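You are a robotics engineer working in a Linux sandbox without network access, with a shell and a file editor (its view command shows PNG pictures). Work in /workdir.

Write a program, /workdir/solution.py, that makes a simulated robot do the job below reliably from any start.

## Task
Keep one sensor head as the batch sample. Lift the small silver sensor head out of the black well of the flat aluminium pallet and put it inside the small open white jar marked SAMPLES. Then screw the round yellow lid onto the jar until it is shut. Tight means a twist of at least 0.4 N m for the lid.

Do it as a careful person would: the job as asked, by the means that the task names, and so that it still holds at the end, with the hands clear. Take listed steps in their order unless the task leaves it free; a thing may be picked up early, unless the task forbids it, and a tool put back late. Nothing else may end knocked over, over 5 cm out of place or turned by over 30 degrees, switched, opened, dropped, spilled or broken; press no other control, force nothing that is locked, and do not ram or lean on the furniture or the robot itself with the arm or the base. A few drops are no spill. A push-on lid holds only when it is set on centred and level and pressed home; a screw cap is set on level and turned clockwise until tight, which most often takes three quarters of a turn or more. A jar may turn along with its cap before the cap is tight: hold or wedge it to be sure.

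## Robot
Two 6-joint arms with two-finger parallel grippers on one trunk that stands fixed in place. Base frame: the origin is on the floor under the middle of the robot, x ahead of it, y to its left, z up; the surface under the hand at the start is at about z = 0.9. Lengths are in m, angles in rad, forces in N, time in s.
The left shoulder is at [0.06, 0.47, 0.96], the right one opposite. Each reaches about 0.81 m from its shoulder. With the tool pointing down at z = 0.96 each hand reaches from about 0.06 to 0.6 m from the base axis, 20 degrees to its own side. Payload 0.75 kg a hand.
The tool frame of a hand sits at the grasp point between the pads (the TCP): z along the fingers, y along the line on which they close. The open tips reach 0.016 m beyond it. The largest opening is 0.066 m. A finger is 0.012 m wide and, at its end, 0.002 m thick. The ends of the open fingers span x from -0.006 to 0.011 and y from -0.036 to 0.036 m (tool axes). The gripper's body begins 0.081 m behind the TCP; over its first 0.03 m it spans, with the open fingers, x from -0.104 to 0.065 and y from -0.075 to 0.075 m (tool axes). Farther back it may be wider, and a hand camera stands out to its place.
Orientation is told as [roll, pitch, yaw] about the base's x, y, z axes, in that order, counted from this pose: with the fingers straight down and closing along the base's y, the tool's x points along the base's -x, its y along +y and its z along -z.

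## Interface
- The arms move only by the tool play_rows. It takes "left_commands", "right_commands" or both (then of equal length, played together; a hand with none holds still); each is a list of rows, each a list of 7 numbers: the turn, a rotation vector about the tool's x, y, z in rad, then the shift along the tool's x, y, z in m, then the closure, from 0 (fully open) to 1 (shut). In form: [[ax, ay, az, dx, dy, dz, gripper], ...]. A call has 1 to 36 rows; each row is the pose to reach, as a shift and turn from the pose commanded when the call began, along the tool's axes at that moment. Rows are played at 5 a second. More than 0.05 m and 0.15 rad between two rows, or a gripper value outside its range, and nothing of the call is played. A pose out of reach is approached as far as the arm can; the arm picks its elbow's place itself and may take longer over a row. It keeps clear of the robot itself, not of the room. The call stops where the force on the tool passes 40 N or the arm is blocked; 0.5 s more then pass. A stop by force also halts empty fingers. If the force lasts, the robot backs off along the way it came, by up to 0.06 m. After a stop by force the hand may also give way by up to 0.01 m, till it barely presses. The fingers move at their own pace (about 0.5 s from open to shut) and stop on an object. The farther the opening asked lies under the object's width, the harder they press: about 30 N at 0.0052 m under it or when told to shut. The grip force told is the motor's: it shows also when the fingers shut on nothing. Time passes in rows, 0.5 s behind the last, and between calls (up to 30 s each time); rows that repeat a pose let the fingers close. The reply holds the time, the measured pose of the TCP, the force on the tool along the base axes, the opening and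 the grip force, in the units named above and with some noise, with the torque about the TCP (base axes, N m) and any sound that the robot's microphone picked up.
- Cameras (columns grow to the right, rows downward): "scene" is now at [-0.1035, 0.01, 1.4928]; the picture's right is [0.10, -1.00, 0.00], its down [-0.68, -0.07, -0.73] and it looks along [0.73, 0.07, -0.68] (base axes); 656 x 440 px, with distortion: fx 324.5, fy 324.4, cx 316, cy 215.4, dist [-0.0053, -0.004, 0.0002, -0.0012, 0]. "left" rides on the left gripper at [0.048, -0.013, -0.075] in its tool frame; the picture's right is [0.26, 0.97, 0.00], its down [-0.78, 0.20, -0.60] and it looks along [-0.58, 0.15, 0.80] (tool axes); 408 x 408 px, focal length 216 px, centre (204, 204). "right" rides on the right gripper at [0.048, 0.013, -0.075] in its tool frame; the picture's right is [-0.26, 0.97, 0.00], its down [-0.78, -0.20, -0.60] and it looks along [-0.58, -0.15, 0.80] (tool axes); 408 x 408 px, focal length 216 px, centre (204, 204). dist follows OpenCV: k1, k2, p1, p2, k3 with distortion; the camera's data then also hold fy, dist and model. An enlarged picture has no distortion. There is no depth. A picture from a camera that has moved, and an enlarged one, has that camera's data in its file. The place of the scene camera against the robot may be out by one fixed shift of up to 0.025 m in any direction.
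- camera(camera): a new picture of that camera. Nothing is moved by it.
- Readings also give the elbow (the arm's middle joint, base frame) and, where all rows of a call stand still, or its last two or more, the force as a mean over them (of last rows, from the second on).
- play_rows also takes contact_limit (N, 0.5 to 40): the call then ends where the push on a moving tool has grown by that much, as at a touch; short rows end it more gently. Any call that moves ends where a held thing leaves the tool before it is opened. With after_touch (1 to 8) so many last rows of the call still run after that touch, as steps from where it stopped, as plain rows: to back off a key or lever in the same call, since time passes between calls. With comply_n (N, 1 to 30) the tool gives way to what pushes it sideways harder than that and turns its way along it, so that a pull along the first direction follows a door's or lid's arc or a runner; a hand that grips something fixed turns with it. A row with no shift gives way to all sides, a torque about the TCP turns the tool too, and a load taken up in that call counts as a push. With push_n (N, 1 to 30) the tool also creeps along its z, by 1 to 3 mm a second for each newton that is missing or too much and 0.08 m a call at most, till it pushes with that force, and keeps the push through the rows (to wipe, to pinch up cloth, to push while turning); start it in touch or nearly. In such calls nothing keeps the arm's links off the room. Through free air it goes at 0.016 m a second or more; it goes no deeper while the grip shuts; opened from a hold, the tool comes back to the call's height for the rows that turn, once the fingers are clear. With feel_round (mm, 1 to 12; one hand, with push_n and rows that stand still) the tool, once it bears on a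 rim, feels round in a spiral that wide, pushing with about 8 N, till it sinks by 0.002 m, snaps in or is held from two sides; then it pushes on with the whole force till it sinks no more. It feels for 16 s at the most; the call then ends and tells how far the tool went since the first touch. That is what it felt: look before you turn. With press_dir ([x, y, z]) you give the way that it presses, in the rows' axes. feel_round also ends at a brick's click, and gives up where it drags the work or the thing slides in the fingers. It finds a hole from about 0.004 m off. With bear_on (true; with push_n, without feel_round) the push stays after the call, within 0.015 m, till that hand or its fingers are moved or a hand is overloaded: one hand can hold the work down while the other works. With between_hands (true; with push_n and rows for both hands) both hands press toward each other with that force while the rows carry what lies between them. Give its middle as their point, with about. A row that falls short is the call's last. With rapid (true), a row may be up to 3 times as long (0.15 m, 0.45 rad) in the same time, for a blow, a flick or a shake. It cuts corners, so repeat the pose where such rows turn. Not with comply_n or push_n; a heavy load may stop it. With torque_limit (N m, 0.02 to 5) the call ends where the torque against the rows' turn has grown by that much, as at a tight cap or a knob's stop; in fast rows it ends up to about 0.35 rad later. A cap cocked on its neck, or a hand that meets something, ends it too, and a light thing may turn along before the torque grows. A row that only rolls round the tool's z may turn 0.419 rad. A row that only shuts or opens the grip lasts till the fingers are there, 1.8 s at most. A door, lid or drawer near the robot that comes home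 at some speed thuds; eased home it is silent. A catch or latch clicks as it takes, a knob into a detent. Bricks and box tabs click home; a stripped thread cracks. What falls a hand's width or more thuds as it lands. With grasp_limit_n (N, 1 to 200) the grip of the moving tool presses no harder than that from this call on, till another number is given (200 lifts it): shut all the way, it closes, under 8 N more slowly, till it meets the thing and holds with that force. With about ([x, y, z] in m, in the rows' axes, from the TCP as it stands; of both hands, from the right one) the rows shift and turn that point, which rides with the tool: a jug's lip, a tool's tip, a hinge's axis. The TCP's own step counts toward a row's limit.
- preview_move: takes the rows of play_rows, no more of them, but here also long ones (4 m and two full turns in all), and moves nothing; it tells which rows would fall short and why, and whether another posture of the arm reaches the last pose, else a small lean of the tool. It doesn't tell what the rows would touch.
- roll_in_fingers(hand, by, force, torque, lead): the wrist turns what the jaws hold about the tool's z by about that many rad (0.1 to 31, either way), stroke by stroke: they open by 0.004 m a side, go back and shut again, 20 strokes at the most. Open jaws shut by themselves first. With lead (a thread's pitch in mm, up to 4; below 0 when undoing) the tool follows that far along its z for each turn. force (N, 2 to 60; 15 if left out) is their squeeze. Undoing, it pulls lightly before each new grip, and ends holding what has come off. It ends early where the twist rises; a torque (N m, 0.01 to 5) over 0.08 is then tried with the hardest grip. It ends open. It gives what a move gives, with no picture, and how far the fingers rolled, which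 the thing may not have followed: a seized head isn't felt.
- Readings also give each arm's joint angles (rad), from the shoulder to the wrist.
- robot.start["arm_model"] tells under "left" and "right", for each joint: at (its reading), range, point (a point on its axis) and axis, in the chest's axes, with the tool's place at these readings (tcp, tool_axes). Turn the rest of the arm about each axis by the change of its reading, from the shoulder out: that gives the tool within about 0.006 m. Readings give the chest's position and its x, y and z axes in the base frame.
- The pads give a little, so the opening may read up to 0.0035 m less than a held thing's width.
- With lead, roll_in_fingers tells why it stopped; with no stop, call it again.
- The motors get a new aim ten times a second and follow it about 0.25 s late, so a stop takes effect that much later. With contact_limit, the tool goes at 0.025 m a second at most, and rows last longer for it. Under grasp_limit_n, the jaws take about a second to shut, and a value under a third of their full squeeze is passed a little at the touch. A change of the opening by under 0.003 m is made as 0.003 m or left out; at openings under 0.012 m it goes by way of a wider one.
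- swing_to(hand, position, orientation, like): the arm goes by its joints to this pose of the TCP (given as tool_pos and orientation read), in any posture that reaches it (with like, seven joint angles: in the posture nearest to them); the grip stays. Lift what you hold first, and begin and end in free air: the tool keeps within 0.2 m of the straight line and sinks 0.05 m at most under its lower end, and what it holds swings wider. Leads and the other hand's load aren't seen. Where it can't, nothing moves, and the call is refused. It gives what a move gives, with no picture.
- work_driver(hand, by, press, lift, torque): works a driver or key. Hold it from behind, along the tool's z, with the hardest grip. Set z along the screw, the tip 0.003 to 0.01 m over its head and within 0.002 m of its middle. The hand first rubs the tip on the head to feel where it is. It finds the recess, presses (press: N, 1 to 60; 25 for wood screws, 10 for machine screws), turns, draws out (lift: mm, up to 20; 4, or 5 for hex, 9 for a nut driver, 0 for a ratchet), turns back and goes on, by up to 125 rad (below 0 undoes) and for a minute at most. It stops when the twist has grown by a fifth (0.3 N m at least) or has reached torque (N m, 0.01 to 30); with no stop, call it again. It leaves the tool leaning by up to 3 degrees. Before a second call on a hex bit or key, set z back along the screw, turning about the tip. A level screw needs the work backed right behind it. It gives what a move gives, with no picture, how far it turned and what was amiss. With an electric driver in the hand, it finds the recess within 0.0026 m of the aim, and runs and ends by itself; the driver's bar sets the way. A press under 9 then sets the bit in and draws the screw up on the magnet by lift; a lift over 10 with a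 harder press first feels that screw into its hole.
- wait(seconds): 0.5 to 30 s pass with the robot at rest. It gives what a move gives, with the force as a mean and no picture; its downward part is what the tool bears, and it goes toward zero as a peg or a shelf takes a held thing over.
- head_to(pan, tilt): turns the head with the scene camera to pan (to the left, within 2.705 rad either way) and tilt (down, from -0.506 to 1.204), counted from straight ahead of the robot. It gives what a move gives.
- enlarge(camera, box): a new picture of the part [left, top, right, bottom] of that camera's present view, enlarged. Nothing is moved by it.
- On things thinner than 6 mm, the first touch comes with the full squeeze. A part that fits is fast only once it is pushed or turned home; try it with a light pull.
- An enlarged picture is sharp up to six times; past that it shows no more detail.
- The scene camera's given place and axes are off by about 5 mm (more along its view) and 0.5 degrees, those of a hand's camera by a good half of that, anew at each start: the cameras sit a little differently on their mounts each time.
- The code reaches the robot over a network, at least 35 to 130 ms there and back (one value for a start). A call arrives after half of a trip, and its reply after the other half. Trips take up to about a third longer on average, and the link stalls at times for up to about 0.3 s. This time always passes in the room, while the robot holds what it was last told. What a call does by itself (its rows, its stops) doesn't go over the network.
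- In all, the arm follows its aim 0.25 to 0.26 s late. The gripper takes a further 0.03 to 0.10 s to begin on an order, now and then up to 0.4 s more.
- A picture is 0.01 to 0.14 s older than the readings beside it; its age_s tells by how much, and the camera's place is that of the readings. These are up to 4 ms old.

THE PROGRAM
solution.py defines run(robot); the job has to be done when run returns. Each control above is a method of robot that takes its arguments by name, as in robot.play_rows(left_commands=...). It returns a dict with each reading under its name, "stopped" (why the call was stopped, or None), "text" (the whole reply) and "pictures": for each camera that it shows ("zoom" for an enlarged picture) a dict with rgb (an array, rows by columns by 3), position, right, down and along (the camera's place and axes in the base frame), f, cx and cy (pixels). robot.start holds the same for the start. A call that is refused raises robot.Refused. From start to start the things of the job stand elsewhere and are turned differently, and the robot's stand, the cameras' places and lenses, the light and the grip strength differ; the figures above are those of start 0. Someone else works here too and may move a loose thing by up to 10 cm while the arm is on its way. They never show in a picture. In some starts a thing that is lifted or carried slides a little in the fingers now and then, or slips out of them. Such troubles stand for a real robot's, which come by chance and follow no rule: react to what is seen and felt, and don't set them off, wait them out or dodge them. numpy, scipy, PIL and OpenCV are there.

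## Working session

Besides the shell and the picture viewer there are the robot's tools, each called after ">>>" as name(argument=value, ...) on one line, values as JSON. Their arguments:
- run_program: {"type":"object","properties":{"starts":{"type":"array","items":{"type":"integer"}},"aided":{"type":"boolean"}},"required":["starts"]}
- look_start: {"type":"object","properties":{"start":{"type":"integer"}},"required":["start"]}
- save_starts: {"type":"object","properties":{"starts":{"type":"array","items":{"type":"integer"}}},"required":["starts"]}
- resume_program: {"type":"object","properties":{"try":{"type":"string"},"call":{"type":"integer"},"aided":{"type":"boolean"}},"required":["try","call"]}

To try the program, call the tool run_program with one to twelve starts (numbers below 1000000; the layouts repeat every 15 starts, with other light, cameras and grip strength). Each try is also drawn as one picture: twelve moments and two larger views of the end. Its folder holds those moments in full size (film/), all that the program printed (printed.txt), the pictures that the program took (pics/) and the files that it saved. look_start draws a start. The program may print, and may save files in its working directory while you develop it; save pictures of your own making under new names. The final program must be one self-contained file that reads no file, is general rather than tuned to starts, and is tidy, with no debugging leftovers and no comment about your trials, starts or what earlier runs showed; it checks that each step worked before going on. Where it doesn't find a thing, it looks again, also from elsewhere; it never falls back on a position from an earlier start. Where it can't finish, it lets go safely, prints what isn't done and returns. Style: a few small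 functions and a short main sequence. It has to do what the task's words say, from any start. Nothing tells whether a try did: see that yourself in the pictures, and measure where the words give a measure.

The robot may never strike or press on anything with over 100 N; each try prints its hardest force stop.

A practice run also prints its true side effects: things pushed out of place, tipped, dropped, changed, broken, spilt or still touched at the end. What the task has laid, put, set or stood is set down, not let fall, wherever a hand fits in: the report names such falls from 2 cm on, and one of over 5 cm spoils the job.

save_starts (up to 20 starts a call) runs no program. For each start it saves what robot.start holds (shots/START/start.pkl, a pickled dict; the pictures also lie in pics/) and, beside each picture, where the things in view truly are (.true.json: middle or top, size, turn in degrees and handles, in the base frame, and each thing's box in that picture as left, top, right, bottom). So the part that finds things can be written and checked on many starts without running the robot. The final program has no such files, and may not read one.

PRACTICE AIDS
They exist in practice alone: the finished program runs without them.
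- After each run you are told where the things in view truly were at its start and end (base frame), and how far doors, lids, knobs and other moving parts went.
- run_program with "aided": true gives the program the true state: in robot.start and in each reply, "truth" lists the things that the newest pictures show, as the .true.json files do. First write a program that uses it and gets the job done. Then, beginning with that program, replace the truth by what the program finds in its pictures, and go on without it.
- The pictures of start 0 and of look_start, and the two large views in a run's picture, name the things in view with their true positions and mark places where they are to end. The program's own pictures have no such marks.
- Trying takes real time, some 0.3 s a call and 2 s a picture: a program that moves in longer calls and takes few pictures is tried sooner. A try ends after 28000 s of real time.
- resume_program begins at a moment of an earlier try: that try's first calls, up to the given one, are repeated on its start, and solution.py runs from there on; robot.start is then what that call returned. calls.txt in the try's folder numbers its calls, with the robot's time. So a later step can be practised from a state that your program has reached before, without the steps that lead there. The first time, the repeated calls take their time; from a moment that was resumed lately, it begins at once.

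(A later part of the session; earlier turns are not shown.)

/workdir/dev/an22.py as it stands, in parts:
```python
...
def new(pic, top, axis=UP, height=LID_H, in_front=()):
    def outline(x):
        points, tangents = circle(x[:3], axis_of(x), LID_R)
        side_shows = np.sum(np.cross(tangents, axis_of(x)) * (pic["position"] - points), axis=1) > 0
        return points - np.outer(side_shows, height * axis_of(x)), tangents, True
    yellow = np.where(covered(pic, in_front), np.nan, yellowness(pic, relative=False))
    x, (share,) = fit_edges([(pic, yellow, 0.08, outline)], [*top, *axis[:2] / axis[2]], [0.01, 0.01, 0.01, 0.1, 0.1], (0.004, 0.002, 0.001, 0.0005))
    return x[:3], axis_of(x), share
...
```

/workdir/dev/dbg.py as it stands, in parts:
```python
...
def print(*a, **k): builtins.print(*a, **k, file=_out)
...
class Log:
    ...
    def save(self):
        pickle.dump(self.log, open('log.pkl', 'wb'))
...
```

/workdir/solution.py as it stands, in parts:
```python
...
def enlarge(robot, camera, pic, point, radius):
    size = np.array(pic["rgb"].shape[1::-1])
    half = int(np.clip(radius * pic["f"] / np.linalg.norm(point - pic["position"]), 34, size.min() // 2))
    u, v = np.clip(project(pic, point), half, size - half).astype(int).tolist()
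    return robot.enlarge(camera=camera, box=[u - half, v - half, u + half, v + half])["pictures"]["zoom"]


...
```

>>> run_program(starts=[100,101,102,103,104,105,106,107,108,109])

```text
start 100: the program ran to its end; ended at 346 s after 286 calls; force stops 0; side effects: none; picture: runs/034_start100/film.png
truly, at the start (base frame, m): sensor head middle [0.52, -0.09, 0.921], turned -90.0 degrees; sample jar middle [0.408, 0.067, 0.924], turned -173.0 degrees; lid middle [0.46, 0.15, 0.906], turned -90.0 degrees; conveyor pallet middle [0.52, -0.09, 0.912], turned -90.0 degrees; red emergency stop button middle [0.598, 0.295, 0.965], slid to 0.0 (shut 0.0, open 0.006)
truly, at the end (base frame, m): sample jar middle [0.409, 0.062, 0.924], turned 34.0 degrees; red emergency stop button middle [0.598, 0.295, 0.965], slid to 0.0 (shut 0.0, open 0.006); lid middle [0.409, 0.062, 0.946], turned -95.0 degrees; blue reset button middle [0.603, 0.375, 0.95], slid to -0.0 (shut 0.0, open 0.003); black camera button middle [0.603, 0.425, 0.95], slid to -0.0 (shut 0.0, open 0.003); white gauge button middle [0.603, 0.475, 0.95], slid to -0.0 (shut 0.0, open 0.003); conveyor switch middle [0.657, 0.345, 0.954], turned to 0.0 degrees (shut 0.0, open 70.0); transfer switch middle [0.657, 0.405, 0.954], turned to 0.0 degrees (shut 0.0, open 70.0); main switch middle [0.657, 0.285, 0.954], turned to 90.0 degrees (shut 0.0, open 90.0); glue dose dial middle [0.657, 0.465, 0.954], turned to 55.0 degrees (shut 0.0, open 110.0); conveyor pallet middle [0.52, -0.09, 0.912], turned -90.0 degrees
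truly, parts that move: red emergency stop button slides from 0 (shut) to 6 (open) mm: 0 at the start, 0 to 0 on the way, 0 at the end; blue reset button slides from 0 (shut) to 3 (open) mm: -0 at the start, -0 to -0 on the way, -0 at the end; black camera button slides from 0 (shut) to 3 (open) mm: -0 at the start, -0 to -0 on the way, -0 at the end; white gauge button slides from 0 (shut) to 3 (open) mm: -0 at the start, -0 to -0 on the way, -0 at the end; green glue button slides from 0 (shut) to 3 (open) mm: -0 at the start, -0 to -0 on the way, -0 at the end; conveyor switch turns from 0 (shut) to 70 (open) degrees: 0 at the start, 0 to 0 on the way, 0 at the end; transfer switch turns from 0 (shut) to 70 (open) degrees: 0 at the start, 0 to 0 on the way, 0 at the end; main switch turns from 0 (shut) to 90 (open) degrees: 90 at the start, 90 to 90 on the way, 90 at the end
The lid is tight at a wrist torque of 0.76 N m.
Done: the sensor head is in the shut jar.

start 101: the program ran to its end; ended at 230 s after 193 calls; force stops 0; side effects: none; picture: runs/034_start101/film.png
truly, at the start (base frame, m): sensor head middle [0.47, -0.09, 0.921], turned -90.0 degrees; sample jar middle [0.354, 0.079, 0.924], turned -127.0 degrees; lid middle [0.41, 0.15, 0.906], turned -90.0 degrees; red emergency stop button middle [0.548, 0.295, 0.965], slid to 0.0 (shut 0.0, open 0.006); blue reset button middle [0.553, 0.375, 0.95], slid to -0.0 (shut 0.0, open 0.003); main switch middle [0.607, 0.285, 0.954], turned to 90.0 degrees (shut 0.0, open 90.0); black camera button middle [0.553, 0.425, 0.95], slid to -0.0 (shut 0.0, open 0.003); conveyor switch middle [0.607, 0.345, 0.954], turned to 0.0 degrees (shut 0.0, open 70.0); conveyor pallet middle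 [0.47, -0.09, 0.912], turned -90.0 degrees; transfer switch middle [0.607, 0.405, 0.954], turned to 0.0 degrees (shut 0.0, open 70.0); white gauge button middle [0.553, 0.475, 0.95], slid to -0.0 (shut 0.0, open 0.003)
truly, at the end (base frame, m): sample jar middle [0.356, 0.082, 0.924], turned 157.0 degrees; red emergency stop button middle [0.548, 0.295, 0.965], slid to 0.0 (shut 0.0, open 0.006); blue reset button middle [0.553, 0.375, 0.95], slid to -0.0 (shut 0.0, open 0.003); black camera button middle [0.553, 0.425, 0.95], slid to -0.0 (shut 0.0, open 0.003); lid middle [0.356, 0.082, 0.946], turned -27.0 degrees; white gauge button middle [0.553, 0.475, 0.95], slid to -0.0 (shut 0.0, open 0.003); conveyor switch middle [0.607, 0.345, 0.954], turned to 0.0 degrees (shut 0.0, open 70.0); transfer switch middle [0.607, 0.405, 0.954], turned to 0.0 degrees (shut 0.0, open 70.0); main switch middle [0.607, 0.285, 0.954], turned to 90.0 degrees (shut 0.0, open 90.0); glue dose dial middle [0.607, 0.465, 0.954], turned to 55.0 degrees (shut 0.0, open 110.0); shuttle switch middle [0.607, 0.525, 0.954], turned to 0.0 degrees (shut 0.0, open 70.0); conveyor pallet middle [0.47, -0.09, 0.912], turned -90.0 degrees
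truly, parts that move: red emergency stop button slides from 0 (shut) to 6 (open) mm: 0 at the start, 0 to 0 on the way, 0 at the end; blue reset button slides from 0 (shut) to 3 (open) mm: -0 at the start, -0 to -0 on the way, -0 at the end; main switch turns from 0 (shut) to 90 (open) degrees: 90 at the start, 90 to 90 on the way, 90 at the end; black camera button slides from 0 (shut) to 3 (open) mm: -0 at the start, -0 to -0 on the way, -0 at the end; conveyor switch turns from 0 (shut) to 70 (open) degrees: 0 at the start, 0 to 0 on the way, 0 at the end; transfer switch turns from 0 (shut) to 70 (open) degrees: 0 at the start, 0 to 0 on the way, 0 at the end; white gauge button slides from 0 (shut) to 3 (open) mm: -0 at the start, -0 to -0 on the way, -0 at the end; green glue button slides from 0 (shut) to 3 (open) mm: -0 at the start, -0 to -0 on the way, -0 at the end
The lid is tight at a wrist torque of 0.75 N m.
Done: the sensor head is in the shut jar.

start 102: the program ran to its end; ended at 747 s after 608 calls; force stops 0; side effects: sample jar tipped; sample jar was pushed out of place; picture: runs/034_start102/film.png
truly, at the start (base frame, m): sensor head middle [0.47, -0.04, 0.921], turned -90.0 degrees; sample jar middle [0.317, 0.106, 0.924], turned -80.0 degrees; lid middle [0.41, 0.2, 0.906], turned -90.0 degrees; red emergency stop button middle [0.548, 0.345, 0.965], slid to 0.0 (shut 0.0, open 0.006); conveyor pallet middle [0.47, -0.04, 0.912], turned -90.0 degrees; main switch middle [0.607, 0.335, 0.954], turned to 90.0 degrees (shut 0.0, open 90.0); blue reset button middle [0.553, 0.425, 0.95], slid to -0.0 (shut 0.0, open 0.003); conveyor switch middle [0.607, 0.395, 0.954], turned to 0.0 degrees (shut 0.0, open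 70.0); cure time dial middle [0.72, 0.18, 1.019], turned to 0.0 degrees (shut 0.0, open 110.0)
truly, at the end (base frame, m): sample jar middle [0.427, 0.123, 0.923], turned -79.0 degrees; lid middle [0.41, 0.2, 0.906], turned -90.0 degrees; red emergency stop button middle [0.548, 0.345, 0.965], slid to 0.0 (shut 0.0, open 0.006); blue reset button middle [0.553, 0.425, 0.95], slid to -0.0 (shut 0.0, open 0.003); black camera button middle [0.553, 0.475, 0.95], slid to -0.0 (shut 0.0, open 0.003); main switch middle [0.607, 0.335, 0.954], turned to 90.0 degrees (shut 0.0, open 90.0); conveyor switch middle [0.607, 0.395, 0.954], turned to 0.0 degrees (shut 0.0, open 70.0); transfer switch middle [0.607, 0.455, 0.954], turned to 0.0 degrees (shut 0.0, open 70.0); glue dose dial middle [0.607, 0.515, 0.954], turned to 55.0 degrees (shut 0.0, open 110.0); barrel end cap middle [0.325, 0.163, 0.738], turned -90.0 degrees; glue barrel middle [0.384, 0.163, 0.737], turned -90.0 degrees; conveyor pallet middle [0.47, -0.04, 0.912], turned -90.0 degrees
truly, parts that move: red emergency stop button slides from 0 (shut) to 6 (open) mm: 0 at the start, 0 to 0 on the way, 0 at the end; main switch turns from 0 (shut) to 90 (open) degrees: 90 at the start, 90 to 90 on the way, 90 at the end; blue reset button slides from 0 (shut) to 3 (open) mm: -0 at the start, -0 to -0 on the way, -0 at the end; conveyor switch turns from 0 (shut) to 70 (open) degrees: 0 at the start, 0 to 0 on the way, 0 at the end; cure time dial turns from 0 (shut) to 110 (open) degrees: 0 at the start, 0 to 0 on the way, 0 at the end; transfer switch turns from 0 (shut) to 70 (open) degrees: 0 at the start, 0 to 0 on the way, 0 at the end; green glue button slides from 0 (shut) to 3 (open) mm: -0 at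 the start, -0 to -0 on the way, -0 at the end; glue dose dial turns from 0 (shut) to 110 (open) degrees: 55 at the start, 55 to 55 on the way, 55 at the end
Setback: the sensor head isn't where it was
Setback: the jar isn't where it was
Setback: the jar can't be found
Setback: the jar can't be found
Setback: the jar can't be found
Setback: the jar can't be found
Setback: the jar can't be found
Setback: the jar can't be found
Setback: the jar can't be found
Setback: the jar can't be found
Setback: the jar can't be found
Setback: the jar can't be found
Setback: the jar can't be found
Setback: the jar can't be found
Setback: the jar can't be found
Setback: the jar can't be found
Setback: the jar can't be found
Setback: the jar can't be found
Setback: the jar can't be found
Setback: the jar can't be found
Not done: the sensor head isn't in the jar; the lid isn't screwed tight onto the jar; the jar hasn't been seen to stand shut in its place.

start 103: the program ran to its end; ended at 314 s after 252 calls; force stops 0; side effects: none; picture: runs/034_start103/film.png
truly, at the start (base frame, m): sensor head middle [0.47, -0.14, 0.921], turned -90.0 degrees; sample jar middle [0.335, -0.028, 0.924], turned 22.0 degrees; lid middle [0.41, 0.1, 0.906], turned -90.0 degrees; conveyor pallet middle [0.47, -0.14, 0.912], turned -90.0 degrees; red emergency stop button middle [0.548, 0.245, 0.965], slid to 0.0 (shut 0.0, open 0.006); blue reset button middle [0.553, 0.325, 0.95], slid to -0.0 (shut 0.0, open 0.003); main switch middle [0.607, 0.235, 0.954], turned to 90.0 degrees (shut 0.0, open 90.0); top right drawer middle [0.427, -0.068, 0.748], slid to 0.0 (shut 0.0, open 0.36); conveyor switch middle [0.607, 0.295, 0.954], turned to 0.0 degrees (shut 0.0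, open 70.0); black camera button middle [0.553, 0.375, 0.95], slid to -0.0 (shut 0.0, open 0.003)
truly, at the end (base frame, m): sample jar middle [0.332, -0.034, 0.924], turned -61.0 degrees; black camera button middle [0.553, 0.375, 0.95], slid to -0.0 (shut 0.0, open 0.003); blue reset button middle [0.553, 0.325, 0.95], slid to -0.0 (shut 0.0, open 0.003); white gauge button middle [0.553, 0.425, 0.95], slid to -0.0 (shut 0.0, open 0.003); red emergency stop button middle [0.548, 0.245, 0.965], slid to 0.0 (shut 0.0, open 0.006); green glue button middle [0.553, 0.475, 0.95], slid to -0.0 (shut 0.0, open 0.003); transfer switch middle [0.607, 0.355, 0.954], turned to 0.0 degrees (shut 0.0, open 70.0); glue dose dial middle [0.607, 0.415, 0.954], turned to 55.0 degrees (shut 0.0, open 110.0); conveyor switch middle [0.607, 0.295, 0.954], turned to 0.0 degrees (shut 0.0, open 70.0); conveyor pallet middle [0.47, -0.14, 0.912], turned -90.0 degrees; shuttle switch middle [0.607, 0.475, 0.954], turned to 0.0 degrees (shut 0.0, open 70.0); main switch middle [0.607, 0.235, 0.954], turned to 90.0 degrees (shut 0.0, open 90.0); lid middle [0.332, -0.034, 0.946], turned -26.0 degrees
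truly, parts that move: red emergency stop button slides from 0 (shut) to 6 (open) mm: 0 at the start, 0 to 0 on the way, 0 at the end; blue reset button slides from 0 (shut) to 3 (open) mm: -0 at the start, -0 to -0 on the way, -0 at the end; main switch turns from 0 (shut) to 90 (open) degrees: 90 at the start, 90 to 90 on the way, 90 at the end; top right drawer slides from 0 (shut) to 360 (open) mm: 0 at the start, 0 to 0 on the way, 0 at the end; conveyor switch turns from 0 (shut) to 70 (open) degrees: 0 at the start, 0 to 0 on the way, 0 at the end; black camera button slides from 0 (shut) to 3 (open) mm: -0 at the start, -0 to -0 on the way, -0 at the end; white gauge button slides from 0 (shut) to 3 (open) mm: -0 at the start, -0 to -0 on the way, -0 at the end; green glue button slides from 0 (shut) to 3 (open) mm: -0 at the start, -0 to -0 on the way, -0 at the end
The lid is tight at a wrist torque of 0.90 N m.
Done: the sensor head is in the shut jar.

start 104: the program ran to its end; ended at 267 s after 223 calls; force stops 0; side effects: none; picture: runs/034_start104/film.png
truly, at the start (base frame, m): sensor head middle [0.47, -0.09, 0.921], turned -90.0 degrees; sample jar middle [0.334, 0.128, 0.924], turned -108.0 degrees; lid middle [0.41, 0.15, 0.906], turned -90.0 degrees; conveyor pallet middle [0.47, -0.09, 0.912], turned -90.0 degrees; red emergency stop button middle [0.548, 0.295, 0.965], slid to 0.0 (shut 0.0, open 0.006); blue reset button middle [0.553, 0.375, 0.95], slid to -0.0 (shut 0.0, open 0.003); main switch middle [0.607, 0.285, 0.954], turned to 90.0 degrees (shut 0.0, open 90.0); black camera button middle [0.553, 0.425, 0.95], slid to -0.0 (shut 0.0, open 0.003); conveyor switch middle [0.607, 0.345, 0.954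], turned to 0.0 degrees (shut 0.0, open 70.0); transfer switch middle [0.607, 0.405, 0.954], turned to 0.0 degrees (shut 0.0, open 70.0); white gauge button middle [0.553, 0.475, 0.95], slid to -0.0 (shut 0.0, open 0.003); top right drawer middle [0.427, -0.018, 0.748], slid to 0.0 (shut 0.0, open 0.36); glue dose dial middle [0.607, 0.465, 0.954], turned to 55.0 degrees (shut 0.0, open 110.0)
truly, at the end (base frame, m): sample jar middle [0.332, 0.13, 0.924], turned -163.0 degrees; lid middle [0.332, 0.13, 0.946], turned 48.0 degrees; red emergency stop button middle [0.548, 0.295, 0.965], slid to 0.0 (shut 0.0, open 0.006); blue reset button middle [0.553, 0.375, 0.95], slid to -0.0 (shut 0.0, open 0.003); black camera button middle [0.553, 0.425, 0.95], slid to -0.0 (shut 0.0, open 0.003); white gauge button middle [0.553, 0.475, 0.95], slid to -0.0 (shut 0.0, open 0.003); conveyor switch middle [0.607, 0.345, 0.954], turned to 0.0 degrees (shut 0.0, open 70.0); transfer switch middle [0.607, 0.405, 0.954], turned to 0.0 degrees (shut 0.0, open 70.0); main switch middle [0.607, 0.285, 0.954], turned to 90.0 degrees (shut 0.0, open 90.0); glue dose dial middle [0.607, 0.465, 0.954], turned to 55.0 degrees (shut 0.0, open 110.0); conveyor pallet middle [0.471, -0.09, 0.912], turned -90.0 degrees
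truly, parts that move: red emergency stop button slides from 0 (shut) to 6 (open) mm: 0 at the start, 0 to 0 on the way, 0 at the end; blue reset button slides from 0 (shut) to 3 (open) mm: -0 at the start, -0 to -0 on the way, -0 at the end; main switch turns from 0 (shut) to 90 (open) degrees: 90 at the start, 90 to 90 on the way, 90 at the end; black camera button slides from 0 (shut) to 3 (open) mm: -0 at the start, -0 to -0 on the way, -0 at the end; conveyor switch turns from 0 (shut) to 70 (open) degrees: 0 at the start, 0 to 0 on the way, 0 at the end; transfer switch turns from 0 (shut) to 70 (open) degrees: 0 at the start, 0 to 0 on the way, 0 at the end; white gauge button slides from 0 (shut) to 3 (open) mm: -0 at the start, -0 to -0 on the way, -0 at the end; top right drawer slides from 0 (shut) to 360 (open) mm: 0 at the start, 0 to 0 on the way, 0 at the end
Setback: the lid isn't where it was
The lid is tight at a wrist torque of 0.72 N m.
Done: the sensor head is in the shut jar.

start 105: the program ran to its end; ended at 354 s after 298 calls; force stops 0; side effects: none; picture: runs/034_start105/film.png
truly, at the start (base frame, m): sensor head middle [0.47, -0.09, 0.921], turned -90.0 degrees; sample jar middle [0.406, 0.063, 0.924], turned -39.0 degrees; lid middle [0.41, 0.15, 0.906], turned -90.0 degrees; conveyor pallet middle [0.47, -0.09, 0.912], turned -90.0 degrees; red emergency stop button middle [0.548, 0.295, 0.965], slid to 0.0 (shut 0.0, open 0.006); blue reset button middle [0.553, 0.375, 0.95], slid to -0.0 (shut 0.0, open 0.003); main switch middle [0.607, 0.285, 0.954], turned to 90.0 degrees (shut 0.0, open 90.0); conveyor switch middle [0.607, 0.345, 0.954], turned to 0.0 degrees (shut 0.0, open 70.0); black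 camera button middle [0.553, 0.425, 0.95], slid to -0.0 (shut 0.0, open 0.003); transfer switch middle [0.607, 0.405, 0.954], turned to 0.0 degrees (shut 0.0, open 70.0); top right drawer middle [0.427, -0.018, 0.748], slid to 0.0 (shut 0.0, open 0.36); white gauge button middle [0.553, 0.475, 0.95], slid to -0.0 (shut 0.0, open 0.003); cure time dial middle [0.72, 0.13, 1.019], turned to 0.0 degrees (shut 0.0, open 110.0)
truly, at the end (base frame, m): sample jar middle [0.409, 0.06, 0.924], turned -87.0 degrees; red emergency stop button middle [0.548, 0.295, 0.965], slid to 0.0 (shut 0.0, open 0.006); blue reset button middle [0.553, 0.375, 0.95], slid to -0.0 (shut 0.0, open 0.003); black camera button middle [0.553, 0.425, 0.95], slid to -0.0 (shut 0.0, open 0.003); white gauge button middle [0.553, 0.475, 0.95], slid to -0.0 (shut 0.0, open 0.003); conveyor switch middle [0.607, 0.345, 0.954], turned to 0.0 degrees (shut 0.0, open 70.0); lid middle [0.409, 0.06, 0.946], turned -1.0 degrees; transfer switch middle [0.607, 0.405, 0.954], turned to 0.0 degrees (shut 0.0, open 70.0); main switch middle [0.607, 0.285, 0.954], turned to 90.0 degrees (shut 0.0, open 90.0); glue dose dial middle [0.607, 0.465, 0.954], turned to 55.0 degrees (shut 0.0, open 110.0); conveyor pallet middle [0.47, -0.09, 0.912], turned -90.0 degrees
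truly, parts that move: red emergency stop button slides from 0 (shut) to 6 (open) mm: 0 at the start, 0 to 0 on the way, 0 at the end; blue reset button slides from 0 (shut) to 3 (open) mm: -0 at the start, -0 to -0 on the way, -0 at the end; main switch turns from 0 (shut) to 90 (open) degrees: 90 at the start, 90 to 90 on the way, 90 at the end; conveyor switch turns from 0 (shut) to 70 (open) degrees: 0 at the start, 0 to 0 on the way, 0 at the end; black camera button slides from 0 (shut) to 3 (open) mm: -0 at the start, -0 to -0 on the way, -0 at the end; transfer switch turns from 0 (shut) to 70 (open) degrees: 0 at the start, 0 to 0 on the way, 0 at the end; top right drawer slides from 0 (shut) to 360 (open) mm: 0 at the start, 0 to 0 on the way, 0 at the end; white gauge button slides from 0 (shut) to 3 (open) mm: -0 at the start, -0 to -0 on the way, -0 at the end
Setback: the lid doesn't go onto the neck
The lid is tight at a wrist torque of 0.79 N m.
Done: the sensor head is in the shut jar.

start 106: the program ran to its end; ended at 340 s after 267 calls; force stops 0; side effects: none; picture: runs/034_start106/film.png
truly, at the start (base frame, m): sensor head middle [0.47, -0.14, 0.921], turned -90.0 degrees; sample jar middle [0.379, 0.007, 0.924], turned 18.0 degrees; lid middle [0.41, 0.1, 0.906], turned -90.0 degrees; conveyor pallet middle [0.47, -0.14, 0.912], turned -90.0 degrees; red emergency stop button middle [0.548, 0.245, 0.965], slid to 0.0 (shut 0.0, open 0.006); blue reset button middle [0.553, 0.325, 0.95], slid to -0.0 (shut 0.0, open 0.003); main switch middle [0.607, 0.235, 0.954], turned to 90.0 degrees (shut 0.0, open 90.0); top right drawer middle [0.427, -0.068, 0.748], slid to 0.0 (shut 0.0, open 0.36); conveyor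 switch middle [0.607, 0.295, 0.954], turned to 0.0 degrees (shut 0.0, open 70.0)
truly, at the end (base frame, m): sample jar middle [0.378, 0.008, 0.924], turned -27.0 degrees; black camera button middle [0.553, 0.375, 0.95], slid to -0.0 (shut 0.0, open 0.003); blue reset button middle [0.553, 0.325, 0.95], slid to -0.0 (shut 0.0, open 0.003); white gauge button middle [0.553, 0.425, 0.95], slid to -0.0 (shut 0.0, open 0.003); red emergency stop button middle [0.548, 0.245, 0.965], slid to 0.0 (shut 0.0, open 0.006); green glue button middle [0.553, 0.475, 0.95], slid to -0.0 (shut 0.0, open 0.003); transfer switch middle [0.607, 0.355, 0.954], turned to 0.0 degrees (shut 0.0, open 70.0); glue dose dial middle [0.607, 0.415, 0.954], turned to 55.0 degrees (shut 0.0, open 110.0); conveyor switch middle [0.607, 0.295, 0.954], turned to 0.0 degrees (shut 0.0, open 70.0); conveyor pallet middle [0.47, -0.14, 0.912], turned -90.0 degrees; shuttle switch middle [0.607, 0.475, 0.954], turned to 0.0 degrees (shut 0.0, open 70.0); main switch middle [0.607, 0.235, 0.954], turned to 90.0 degrees (shut 0.0, open 90.0); lid middle [0.378, 0.008, 0.946], turned 21.0 degrees
truly, parts that move: red emergency stop button slides from 0 (shut) to 6 (open) mm: 0 at the start, 0 to 0 on the way, 0 at the end; blue reset button slides from 0 (shut) to 3 (open) mm: -0 at the start, -0 to -0 on the way, -0 at the end; main switch turns from 0 (shut) to 90 (open) degrees: 90 at the start, 90 to 90 on the way, 90 at the end; top right drawer slides from 0 (shut) to 360 (open) mm: 0 at the start, 0 to 0 on the way, 0 at the end; conveyor switch turns from 0 (shut) to 70 (open) degrees: 0 at the start, 0 to 0 on the way, 0 at the end; green glue button slides from 0 (shut) to 3 (open) mm: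 -0 at the start, -0 to -0 on the way, -0 at the end; transfer switch turns from 0 (shut) to 70 (open) degrees: 0 at the start, 0 to 0 on the way, 0 at the end; glue dose dial turns from 0 (shut) to 110 (open) degrees: 55 at the start, 55 to 55 on the way, 55 at the end
The lid is tight at a wrist torque of 0.78 N m.
Done: the sensor head is in the shut jar.

start 107: the program ran to its end; ended at 230 s after 201 calls; force stops 0; side effects: none; picture: runs/034_start107/film.png
truly, at the start (base frame, m): sensor head middle [0.47, -0.04, 0.921], turned -90.0 degrees; sample jar middle [0.321, 0.133, 0.924], turned -148.0 degrees; lid middle [0.41, 0.2, 0.906], turned -90.0 degrees; red emergency stop button middle [0.548, 0.345, 0.965], slid to 0.0 (shut 0.0, open 0.006); conveyor pallet middle [0.47, -0.04, 0.912], turned -90.0 degrees; blue reset button middle [0.553, 0.425, 0.95], slid to -0.0 (shut 0.0, open 0.003); main switch middle [0.607, 0.335, 0.954], turned to 90.0 degrees (shut 0.0, open 90.0); conveyor switch middle [0.607, 0.395, 0.954], turned to 0.0 degrees (shut 0.0, open 70.0)
truly, at the end (base frame, m): sample jar middle [0.32, 0.143, 0.924], turned -170.0 degrees; lid middle [0.32, 0.143, 0.946], turned 57.0 degrees; red emergency stop button middle [0.548, 0.345, 0.965], slid to 0.0 (shut 0.0, open 0.006); blue reset button middle [0.553, 0.425, 0.95], slid to -0.0 (shut 0.0, open 0.003); black camera button middle [0.553, 0.475, 0.95], slid to -0.0 (shut 0.0, open 0.003); main switch middle [0.607, 0.335, 0.954], turned to 90.0 degrees (shut 0.0, open 90.0); conveyor switch middle [0.607, 0.395, 0.954], turned to 0.0 degrees (shut 0.0, open 70.0); transfer switch middle [0.607, 0.455, 0.954], turned to 0.0 degrees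 (shut 0.0, open 70.0); green glue button middle [0.553, 0.575, 0.95], slid to -0.0 (shut 0.0, open 0.003); glue dose dial middle [0.607, 0.515, 0.954], turned to 55.0 degrees (shut 0.0, open 110.0)
truly, parts that move: red emergency stop button slides from 0 (shut) to 6 (open) mm: 0 at the start, 0 to 0 on the way, 0 at the end; blue reset button slides from 0 (shut) to 3 (open) mm: -0 at the start, -0 to -0 on the way, -0 at the end; main switch turns from 0 (shut) to 90 (open) degrees: 90 at the start, 90 to 90 on the way, 90 at the end; conveyor switch turns from 0 (shut) to 70 (open) degrees: 0 at the start, 0 to 0 on the way, 0 at the end; transfer switch turns from 0 (shut) to 70 (open) degrees: 0 at the start, 0 to 0 on the way, 0 at the end; green glue button slides from 0 (shut) to 3 (open) mm: -0 at the start, -0 to -0 on the way, -0 at the end; black camera button slides from 0 (shut) to 3 (open) mm: -0 at the start, -0 to -0 on the way, -0 at the end; glue dose dial turns from 0 (shut) to 110 (open) degrees: 55 at the start, 55 to 55 on the way, 55 at the end
The lid is tight at a wrist torque of 0.74 N m.
Done: the sensor head is in the shut jar.

start 108: the program ran to its end; ended at 343 s after 277 calls; force stops 0; side effects: none; picture: runs/034_start108/film.png
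truly, at the start (base frame, m): sensor head middle [0.47, -0.09, 0.921], turned -90.0 degrees; sample jar middle [0.433, 0.075, 0.924], turned 91.0 degrees; lid middle [0.41, 0.15, 0.906], turned -90.0 degrees; red emergency stop button middle [0.548, 0.295, 0.965], slid to 0.0 (shut 0.0, open 0.006); conveyor pallet middle [0.47, -0.09, 0.912], turned -90.0 degrees; main switch middle [0.607, 0.285, 0.954], turned to 90.0 degrees (shut 0.0, open 90.0); blue reset button middle [0.553, 0.375, 0.95], slid to -0.0 (shut 0.0, open 0.003); top right drawer middle [0.427, -0.018, 0.748], slid to 0.0 (shut 0.0, open 0.36); conveyor switch middle [0.607, 0.345, 0.954], turned to 0.0 degrees (shut 0.0, open 70.0)
truly, at the end (base frame, m): sample jar middle [0.43, 0.071, 0.924], turned 61.0 degrees; red emergency stop button middle [0.548, 0.295, 0.965], slid to 0.0 (shut 0.0, open 0.006); blue reset button middle [0.553, 0.375, 0.95], slid to -0.0 (shut 0.0, open 0.003); black camera button middle [0.553, 0.425, 0.95], slid to -0.0 (shut 0.0, open 0.003); white gauge button middle [0.553, 0.475, 0.95], slid to -0.0 (shut 0.0, open 0.003); conveyor switch middle [0.607, 0.345, 0.954], turned to 0.0 degrees (shut 0.0, open 70.0); lid middle [0.43, 0.071, 0.946], turned 13.0 degrees; transfer switch middle [0.607, 0.405, 0.954], turned to 0.0 degrees (shut 0.0, open 70.0); main switch middle [0.607, 0.285, 0.954], turned to 90.0 degrees (shut 0.0, open 90.0); glue dose dial middle [0.607, 0.465, 0.954], turned to 55.0 degrees (shut 0.0, open 110.0); conveyor pallet middle [0.47, -0.09, 0.912], turned -90.0 degrees
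truly, parts that move: red emergency stop button slides from 0 (shut) to 6 (open) mm: 0 at the start, 0 to 0 on the way, 0 at the end; main switch turns from 0 (shut) to 90 (open) degrees: 90 at the start, 90 to 90 on the way, 90 at the end; blue reset button slides from 0 (shut) to 3 (open) mm: -0 at the start, -0 to -0 on the way, -0 at the end; top right drawer slides from 0 (shut) to 360 (open) mm: 0 at the start, 0 to 0 on the way, 0 at the end; conveyor switch turns from 0 (shut) to 70 (open) degrees: 0 at the start, 0 to 0 on the way, 0 at the end; black camera button slides from 0 (shut) to 3 (open) mm: -0 at the start, -0 to -0 on the way, -0 at the end; white gauge button slides from 0 (shut) to 3 (open) mm: -0 at the start, -0 to -0 on the way, -0 at the end; green glue button slides from 0 (shut) to 3 (open) mm: -0 at the start, -0 to -0 on the way, -0 at the end
The lid is tight at a wrist torque of 0.90 N m.
Done: the sensor head is in the shut jar.

start 109: the program ran to its end; ended at 970 s after 939 calls; force stops 0; side effects: sample jar tipped; sample jar was pushed out of place; picture: runs/034_start109/film.png
truly, at the start (base frame, m): sensor head middle [0.52, -0.14, 0.921], turned -90.0 degrees; sample jar middle [0.389, 0.06, 0.924], turned -153.0 degrees; lid middle [0.46, 0.1, 0.906], turned -90.0 degrees; conveyor pallet middle [0.52, -0.14, 0.912], turned -90.0 degrees; red emergency stop button middle [0.598, 0.245, 0.965], slid to 0.0 (shut 0.0, open 0.006); blue reset button middle [0.603, 0.325, 0.95], slid to -0.0 (shut 0.0, open 0.003); top right drawer middle [0.477, -0.068, 0.748], slid to 0.0 (shut 0.0, open 0.36); main switch middle [0.657, 0.235, 0.954], turned to 90.0 degrees (shut 0.0, open 90.0)
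truly, at the end (base frame, m): sample jar middle [0.405, 0.1, 0.924], turned 157.0 degrees; lid middle [0.414, 0.12, 0.922], turned -30.0 degrees; black camera button middle [0.603, 0.375, 0.95], slid to -0.0 (shut 0.0, open 0.003); blue reset button middle [0.603, 0.325, 0.95], slid to -0.0 (shut 0.0, open 0.003); red emergency stop button middle [0.598, 0.245, 0.965], slid to 0.0 (shut 0.0, open 0.006); white gauge button middle [0.603, 0.425, 0.95], slid to -0.0 (shut 0.0, open 0.003); green glue button middle [0.603, 0.475, 0.95], slid to -0.0 (shut 0.0, open 0.003); conveyor pallet middle [0.52, -0.14, 0.912], turned -90.0 degrees; transfer switch middle [0.657, 0.355, 0.954], turned to 0.0 degrees (shut 0.0, open 70.0); glue dose dial middle [0.657, 0.415, 0.954], turned to 55.0 degrees (shut 0.0, open 110.0); conveyor switch middle [0.657, 0.295, 0.954], turned to 0.0 degrees (shut 0.0, open 70.0); shuttle switch middle [0.657, 0.475, 0.954], turned to 0.0 degrees (shut 0.0, open 70.0); main switch middle [0.657, 0.235, 0.954], turned to 90.0 degrees (shut 0.0, open 90.0)
truly, parts that move: red emergency stop button slides from 0 (shut) to 6 (open) mm: 0 at the start, 0 to 0 on the way, 0 at the end; blue reset button slides from 0 (shut) to 3 (open) mm: -0 at the start, -0 to -0 on the way, -0 at the end; top right drawer slides from 0 (shut) to 360 (open) mm: 0 at the start, 0 to 0 on the way, 0 at the end; main switch turns from 0 (shut) to 90 (open) degrees: 90 at the start, 90 to 90 on the way, 90 at the end; black camera button slides from 0 (shut) to 3 (open) mm: -0 at the start, -0 to -0 on the way, -0 at the end; white gauge button slides from 0 (shut) to 3 (open) mm: -0 at the start, -0 to -0 on the way, -0 at the end; green glue button slides from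 0 (shut) to 3 (open) mm: -0 at the start, -0 to -0 on the way, -0 at the end; transfer switch turns from 0 (shut) to 70 (open) degrees: 0 at the start, 0 to 0 on the way, 0 at the end
Setback: the sensor head isn't where it was
Setback: the lid doesn't go onto the neck
Setback: stopped in row 2 (left hand): the held thing left the tool; the commanded pose is now the measured one
Setback: the jar can't be found
Setback: the jar can't be found
Setback: the jar can't be found
Setback: the jar can't be found
Setback: the jar can't be found
Setback: the jar can't be found
Setback: the jar can't be found
Setback: the jar can't be found
Setback: the jar can't be found
Setback: the jar can't be found
Setback: the jar can't be found
Setback: the jar can't be found
Setback: the jar can't be found
Setback: the jar can't be found
Setback: the jar can't be found
Setback: the jar can't be found
Setback: the jar can't be found
Not done: the lid isn't screwed tight onto the jar; the jar hasn't been seen to stand shut in its place.
```

View /workdir/runs/034_start102/film.png

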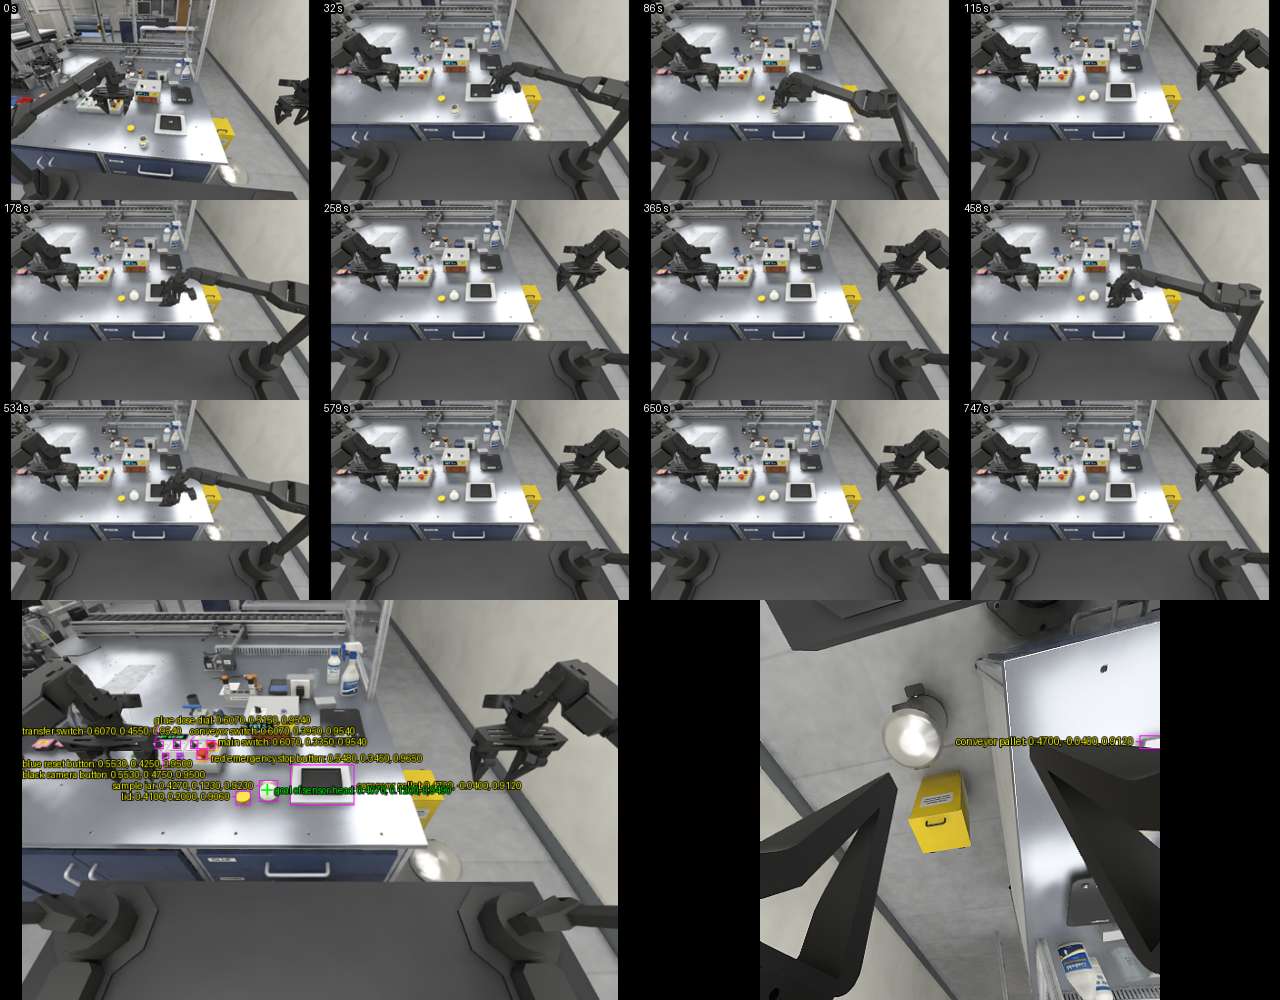

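```bash
cd /workdir/runs/034_start102; ls; ls pics | head -60 | paste -sd' '; sed -n 1,95p calls.txt | cut -c1-150
```

```text
calls.txt
film
film.png
pics
printed.txt
solution.py
000_left.json 000_left.png 000_right.json 000_right.png 000_scene.json 000_scene.png 002_zoom.json 002_zoom.png 003_zoom.json 003_zoom.png 005_zoom.json 005_zoom.png 006_zoom.json 006_zoom.png 008_scene.json 008_scene.png 009_zoom.json 009_zoom.png 010_scene.json 010_scene.png 011_zoom.json 011_zoom.png 012_scene.json 012_scene.png 013_zoom.json 013_zoom.png 016_right.json 016_right.png 017_zoom.json 017_zoom.png 019_right.json 019_right.png 020_zoom.json 020_zoom.png 021_zoom.json 021_zoom.png 025_zoom.json 025_zoom.png 027_zoom.json 027_zoom.png 028_right.json 028_right.png 029_zoom.json 029_zoom.png 035_right.json 035_right.png 036_zoom.json 036_zoom.png 038_right.json 038_right.png 039_zoom.json 039_zoom.png 040_zoom.json 040_zoom.png 046_zoom.json 046_zoom.png 051_zoom.json 051_zoom.png 058_zoom.json 058_zoom.png
1 1.4 s swing_to
2 1.5 s enlarge
3 1.6 s enlarge
4 2.9 s swing_to
5 3.0 s enlarge
6 3.1 s enlarge
7 4.4 s head_to
8 4.5 s camera
9 4.6 s enlarge
10 5.0 s camera
11 5.2 s enlarge
12 5.3 s camera
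13 5.5 s enlarge
14 10.6 s play_rows
15 10.7 s camera
16 11.1 s enlarge
17 13.8 s play_rows
18 13.9 s camera
19 14.7 s enlarge
20 15.0 s enlarge
21 16.4 s play_rows
22 18.1 s play_rows
23 18.2 s enlarge
24 20.4 s play_rows
25 20.5 s enlarge
26 20.8 s camera
27 21.6 s enlarge
28 23.2 s play_rows
29 24.6 s play_rows
30 26.9 s play_rows
31 27.0 s camera
32 27.3 s enlarge
33 29.2 s play_rows
34 29.3 s camera
35 30.2 s enlarge
36 30.5 s enlarge
37 31.9 s play_rows
38 39.8 s play_rows
39 42.0 s play_rows
40 42.1 s enlarge
41 44.1 s play_rows
42 45.1 s play_rows
43 46.2 s play_rows
44 46.3 s enlarge
45 47.7 s play_rows
46 48.7 s play_rows
47 49.7 s play_rows
48 50.8 s play_rows
49 51.8 s play_rows
50 51.9 s enlarge
51 53.5 s play_rows
52 55.1 s play_rows
53 56.1 s play_rows
54 57.1 s play_rows
55 58.1 s play_rows
56 59.2 s play_rows
57 60.2 s play_rows
58 61.2 s play_rows
59 62.2 s play_rows
60 63.6 s play_rows
61 65.7 s play_rows
62 73.7 s play_rows
63 76.2 s play_rows
64 76.3 s camera
65 76.6 s enlarge
66 78.7 s play_rows
67 79.7 s play_rows
68 80.7 s play_rows
69 81.8 s play_rows
70 81.9 s enlarge
71 83.6 s play_rows
72 84.6 s play_rows
73 84.7 s enlarge
74 86.2 s play_rows
75 86.3 s enlarge
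76 87.5 s play_rows
77 88.5 s play_rows
78 89.6 s play_rows
79 90.6 s play_rows
80 91.6 s play_rows
81 92.7 s play_rows
82 93.7 s play_rows
83 95.1 s play_rows
84 96.9 s play_rows
85 100.0 s play_rows
86 100.1 s enlarge
87 100.3 s camera
88 102.0 s play_rows
89 102.1 s camera
90 103.8 s play_rows
91 103.9 s camera
92 105.9 s play_rows
93 106.0 s camera
94 108.5 s play_rows
95 108.6 s camera
```

```bash
cd /workdir/runs/034_start102; ls pics | grep png | sed -n 30,48p | paste -sd' '; ls film; cat > /workdir/dev/sh2.py <<'E'
import sys,glob,os
from PIL import Image, ImageDraw
run=sys.argv[1]; a,b=int(sys.argv[2]),int(sys.argv[3]); cols=int(sys.argv[4]) if len(sys.argv)>4 else 4; w=int(sys.argv[5]) if len(sys.argv)>5 else 380
fs=[f for f in sorted(glob.glob(run+'/pics/*.png'),key=lambda f:int(os.path.basename(f).split('_')[0])) if a<=int(os.path.basename(f).split('_')[0])<=b]
rows=(len(fs)+cols-1)//cols
S=Image.new('RGB',(cols*w,rows*w))
for i,f in enumerate(fs):
    im=Image.open(f).convert('RGB'); im.thumbnail((w,w)) if max(im.size)>w else None
    if max(im.size)<w: im=im.resize((w,int(w*im.size[1]/im.size[0])))
    ImageDraw.Draw(im).text((3,3),os.path.basename(f),fill=(255,0,0))
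    S.paste(im,(i%cols*w,i//cols*w))
S.save('/workdir/pics/s.png'); print(len(fs))
E
python /workdir/dev/sh2.py . 60 106 4 380; cat pics/075_zoom.json | head -40
```

```text
058_zoom.png 075_right.png 076_zoom.png 082_zoom.png 085_zoom.png 088_zoom.png 101_zoom.png 102_right.png 104_right.png 107_right.png 109_right.png 112_right.png 113_zoom.png 116_scene.png 117_zoom.png 118_zoom.png 120_right.png 123_right.png 125_right.png
00_0s.png
01_32s.png
02_86s.png
03_115s.png
04_178s.png
05_258s.png
06_365s.png
07_458s.png
08_534s.png
09_579s.png
10_650s.png
11_747s.png
8cat: pics/075_zoom.json: No such file or directory
```

View /workdir/pics/s.png

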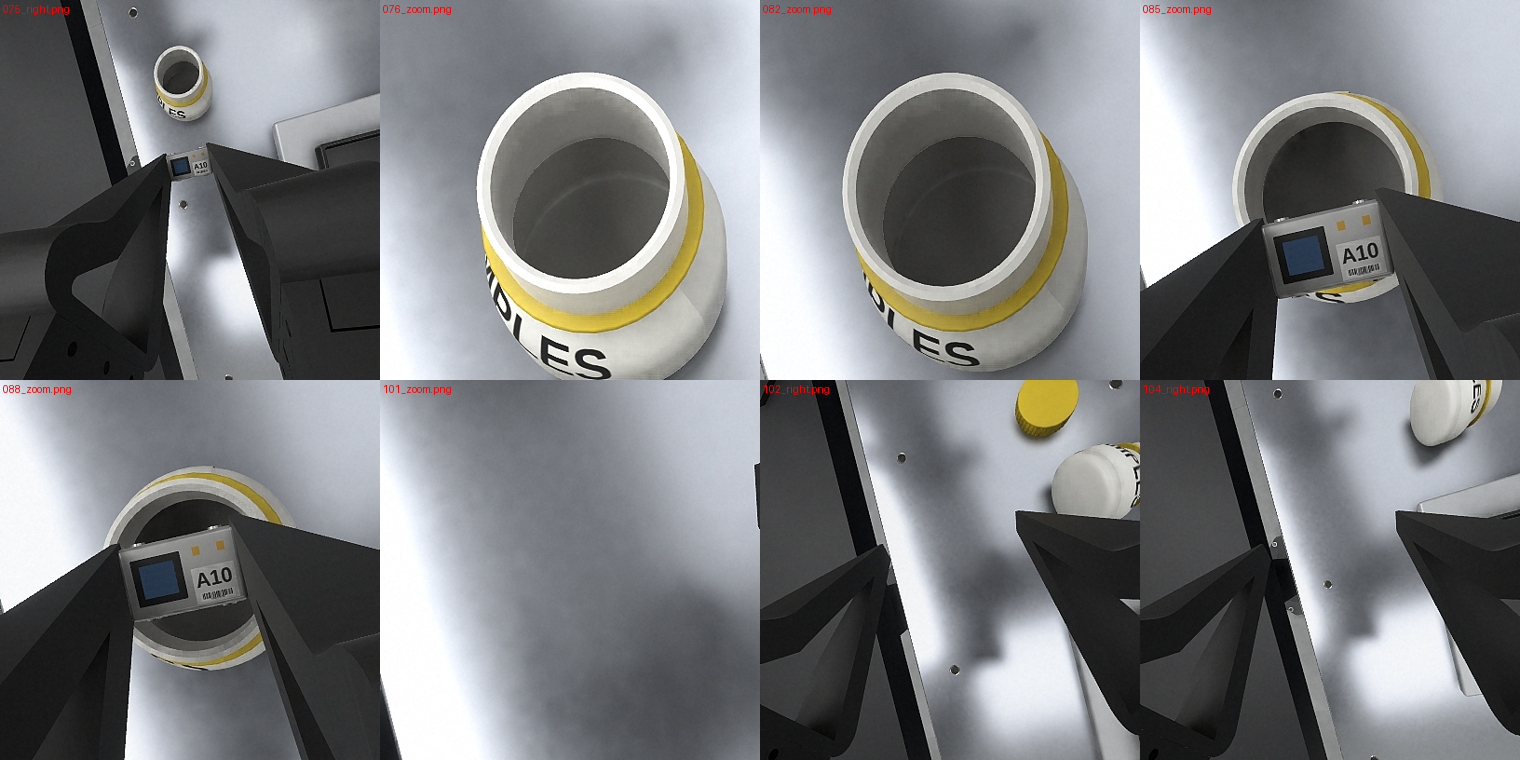

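```bash
cd /workdir; cat > dev/probe.py <<'E'
import numpy as np
def run(robot):
    s = robot.start
    print({k: s[k] for k in s if k.startswith('right_') and 'joint' not in k and 'elbow' not in k})
    r = robot.camera(camera="right")
    for t in r.get("truth", []):
        if t["name"] in ("sample jar", "sensor head"): print({k: v for k, v in t.items() if k not in ("size", "box")})
    robot.enlarge(camera="right", box=[130, 90, 260, 220])
E
cp dev/probe.py solution.py
```

```text
(no output)
```

>>> resume_program(try="034_start102", call=82, aided=true)

```text
start 102: the program ran to its end; ended at 94 s after 2 calls; force stops 0; side effects: part is still touched; sample jar is still touched; picture: runs/035_start102/film.png
truly, at the start (base frame, m): sensor head middle [0.47, -0.04, 0.921], turned -90.0 degrees; sample jar middle [0.317, 0.106, 0.924], turned -80.0 degrees; lid middle [0.41, 0.2, 0.906], turned -90.0 degrees; red emergency stop button middle [0.548, 0.345, 0.965], slid to 0.0 (shut 0.0, open 0.006); conveyor pallet middle [0.47, -0.04, 0.912], turned -90.0 degrees; main switch middle [0.607, 0.335, 0.954], turned to 90.0 degrees (shut 0.0, open 90.0); blue reset button middle [0.553, 0.425, 0.95], slid to -0.0 (shut 0.0, open 0.003); conveyor switch middle [0.607, 0.395, 0.954], turned to 0.0 degrees (shut 0.0, open 70.0); cure time dial middle [0.72, 0.18, 1.019], turned to 0.0 degrees (shut 0.0, open 110.0)
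truly, at the end (base frame, m): sensor head middle [0.316, 0.106, 0.945], turned -2.0 degrees; sample jar middle [0.317, 0.106, 0.924], turned -80.0 degrees; lid middle [0.41, 0.2, 0.906], turned -90.0 degrees; conveyor pallet middle [0.47, -0.04, 0.912], turned -90.0 degrees; top right drawer middle [0.427, 0.032, 0.748], slid to 0.0 (shut 0.0, open 0.36); red emergency stop button middle [0.548, 0.345, 0.965], slid to 0.0 (shut 0.0, open 0.006); blue reset button middle [0.553, 0.425, 0.95], slid to -0.0 (shut 0.0, open 0.003); black camera button middle [0.553, 0.475, 0.95], slid to -0.0 (shut 0.0, open 0.003); main switch middle [0.607, 0.335, 0.954], turned to 90.0 degrees (shut 0.0, open 90.0); conveyor switch middle [0.607, 0.395, 0.954], turned to 0.0 degrees (shut 0.0, open 70.0); transfer switch middle [0.607, 0.455, 0.954], turned to 0.0 degrees (shut 0.0, open 70.0); middle right drawer middle [0.42, 0.032, 0.583], slid to 0.0 (shut 0.0, open 0.36); curing drawer middle [0.71, 0.135, 0.927], slid to 0.0 (shut 0.0, open 0.115); glue dose dial middle [0.607, 0.515, 0.954], turned to 55.0 degrees (shut 0.0, open 110.0); purple start button middle [0.72, 0.09, 1.015], slid to -0.0 (shut 0.0, open 0.003); cure time dial middle [0.72, 0.18, 1.019], turned to 0.0 degrees (shut 0.0, open 110.0)
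truly, parts that move: red emergency stop button slides from 0 (shut) to 6 (open) mm: 0 at the start, 0 to 0 on the way, 0 at the end; main switch turns from 0 (shut) to 90 (open) degrees: 90 at the start, 90 to 90 on the way, 90 at the end; blue reset button slides from 0 (shut) to 3 (open) mm: -0 at the start, -0 to -0 on the way, -0 at the end; conveyor switch turns from 0 (shut) to 70 (open) degrees: 0 at the start, 0 to 0 on the way, 0 at the end; cure time dial turns from 0 (shut) to 110 (open) degrees: 0 at the start, 0 to 0 on the way, 0 at the end; transfer switch turns from 0 (shut) to 70 (open) degrees: 0 at the start, 0 to 0 on the way, 0 at the end; green glue button slides from 0 (shut) to 3 (open) mm: -0 at the start, -0 to -0 on the way, -0 at the end; glue dose dial turns from 0 (shut) to 110 (open) degrees: 55 at the start, 55 to 55 on the way, 55 at the end
{'right_tool_pos': [0.317, 0.0962, 0.9583], 'right_orientation': [-0.064, 0.466, -1.674], 'right_force': [-4.5, -9.9, 0.9], 'right_moment': [-0.15, 0.01, 0.06], 'right_width': 0.0198, 'right_grasp_force': 33.2}
{'name': 'sensor head', 'centre': [0.316, 0.106, 0.945], 'yaw': -2.0, 'tilt': 2, 'foot_top_z': [0.939, 0.95]}
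{'name': 'sample jar', 'centre': [0.317, 0.106, 0.924], 'yaw': -80.0, 'tilt': 0, 'foot_top_z': [0.9, 0.948]}
```

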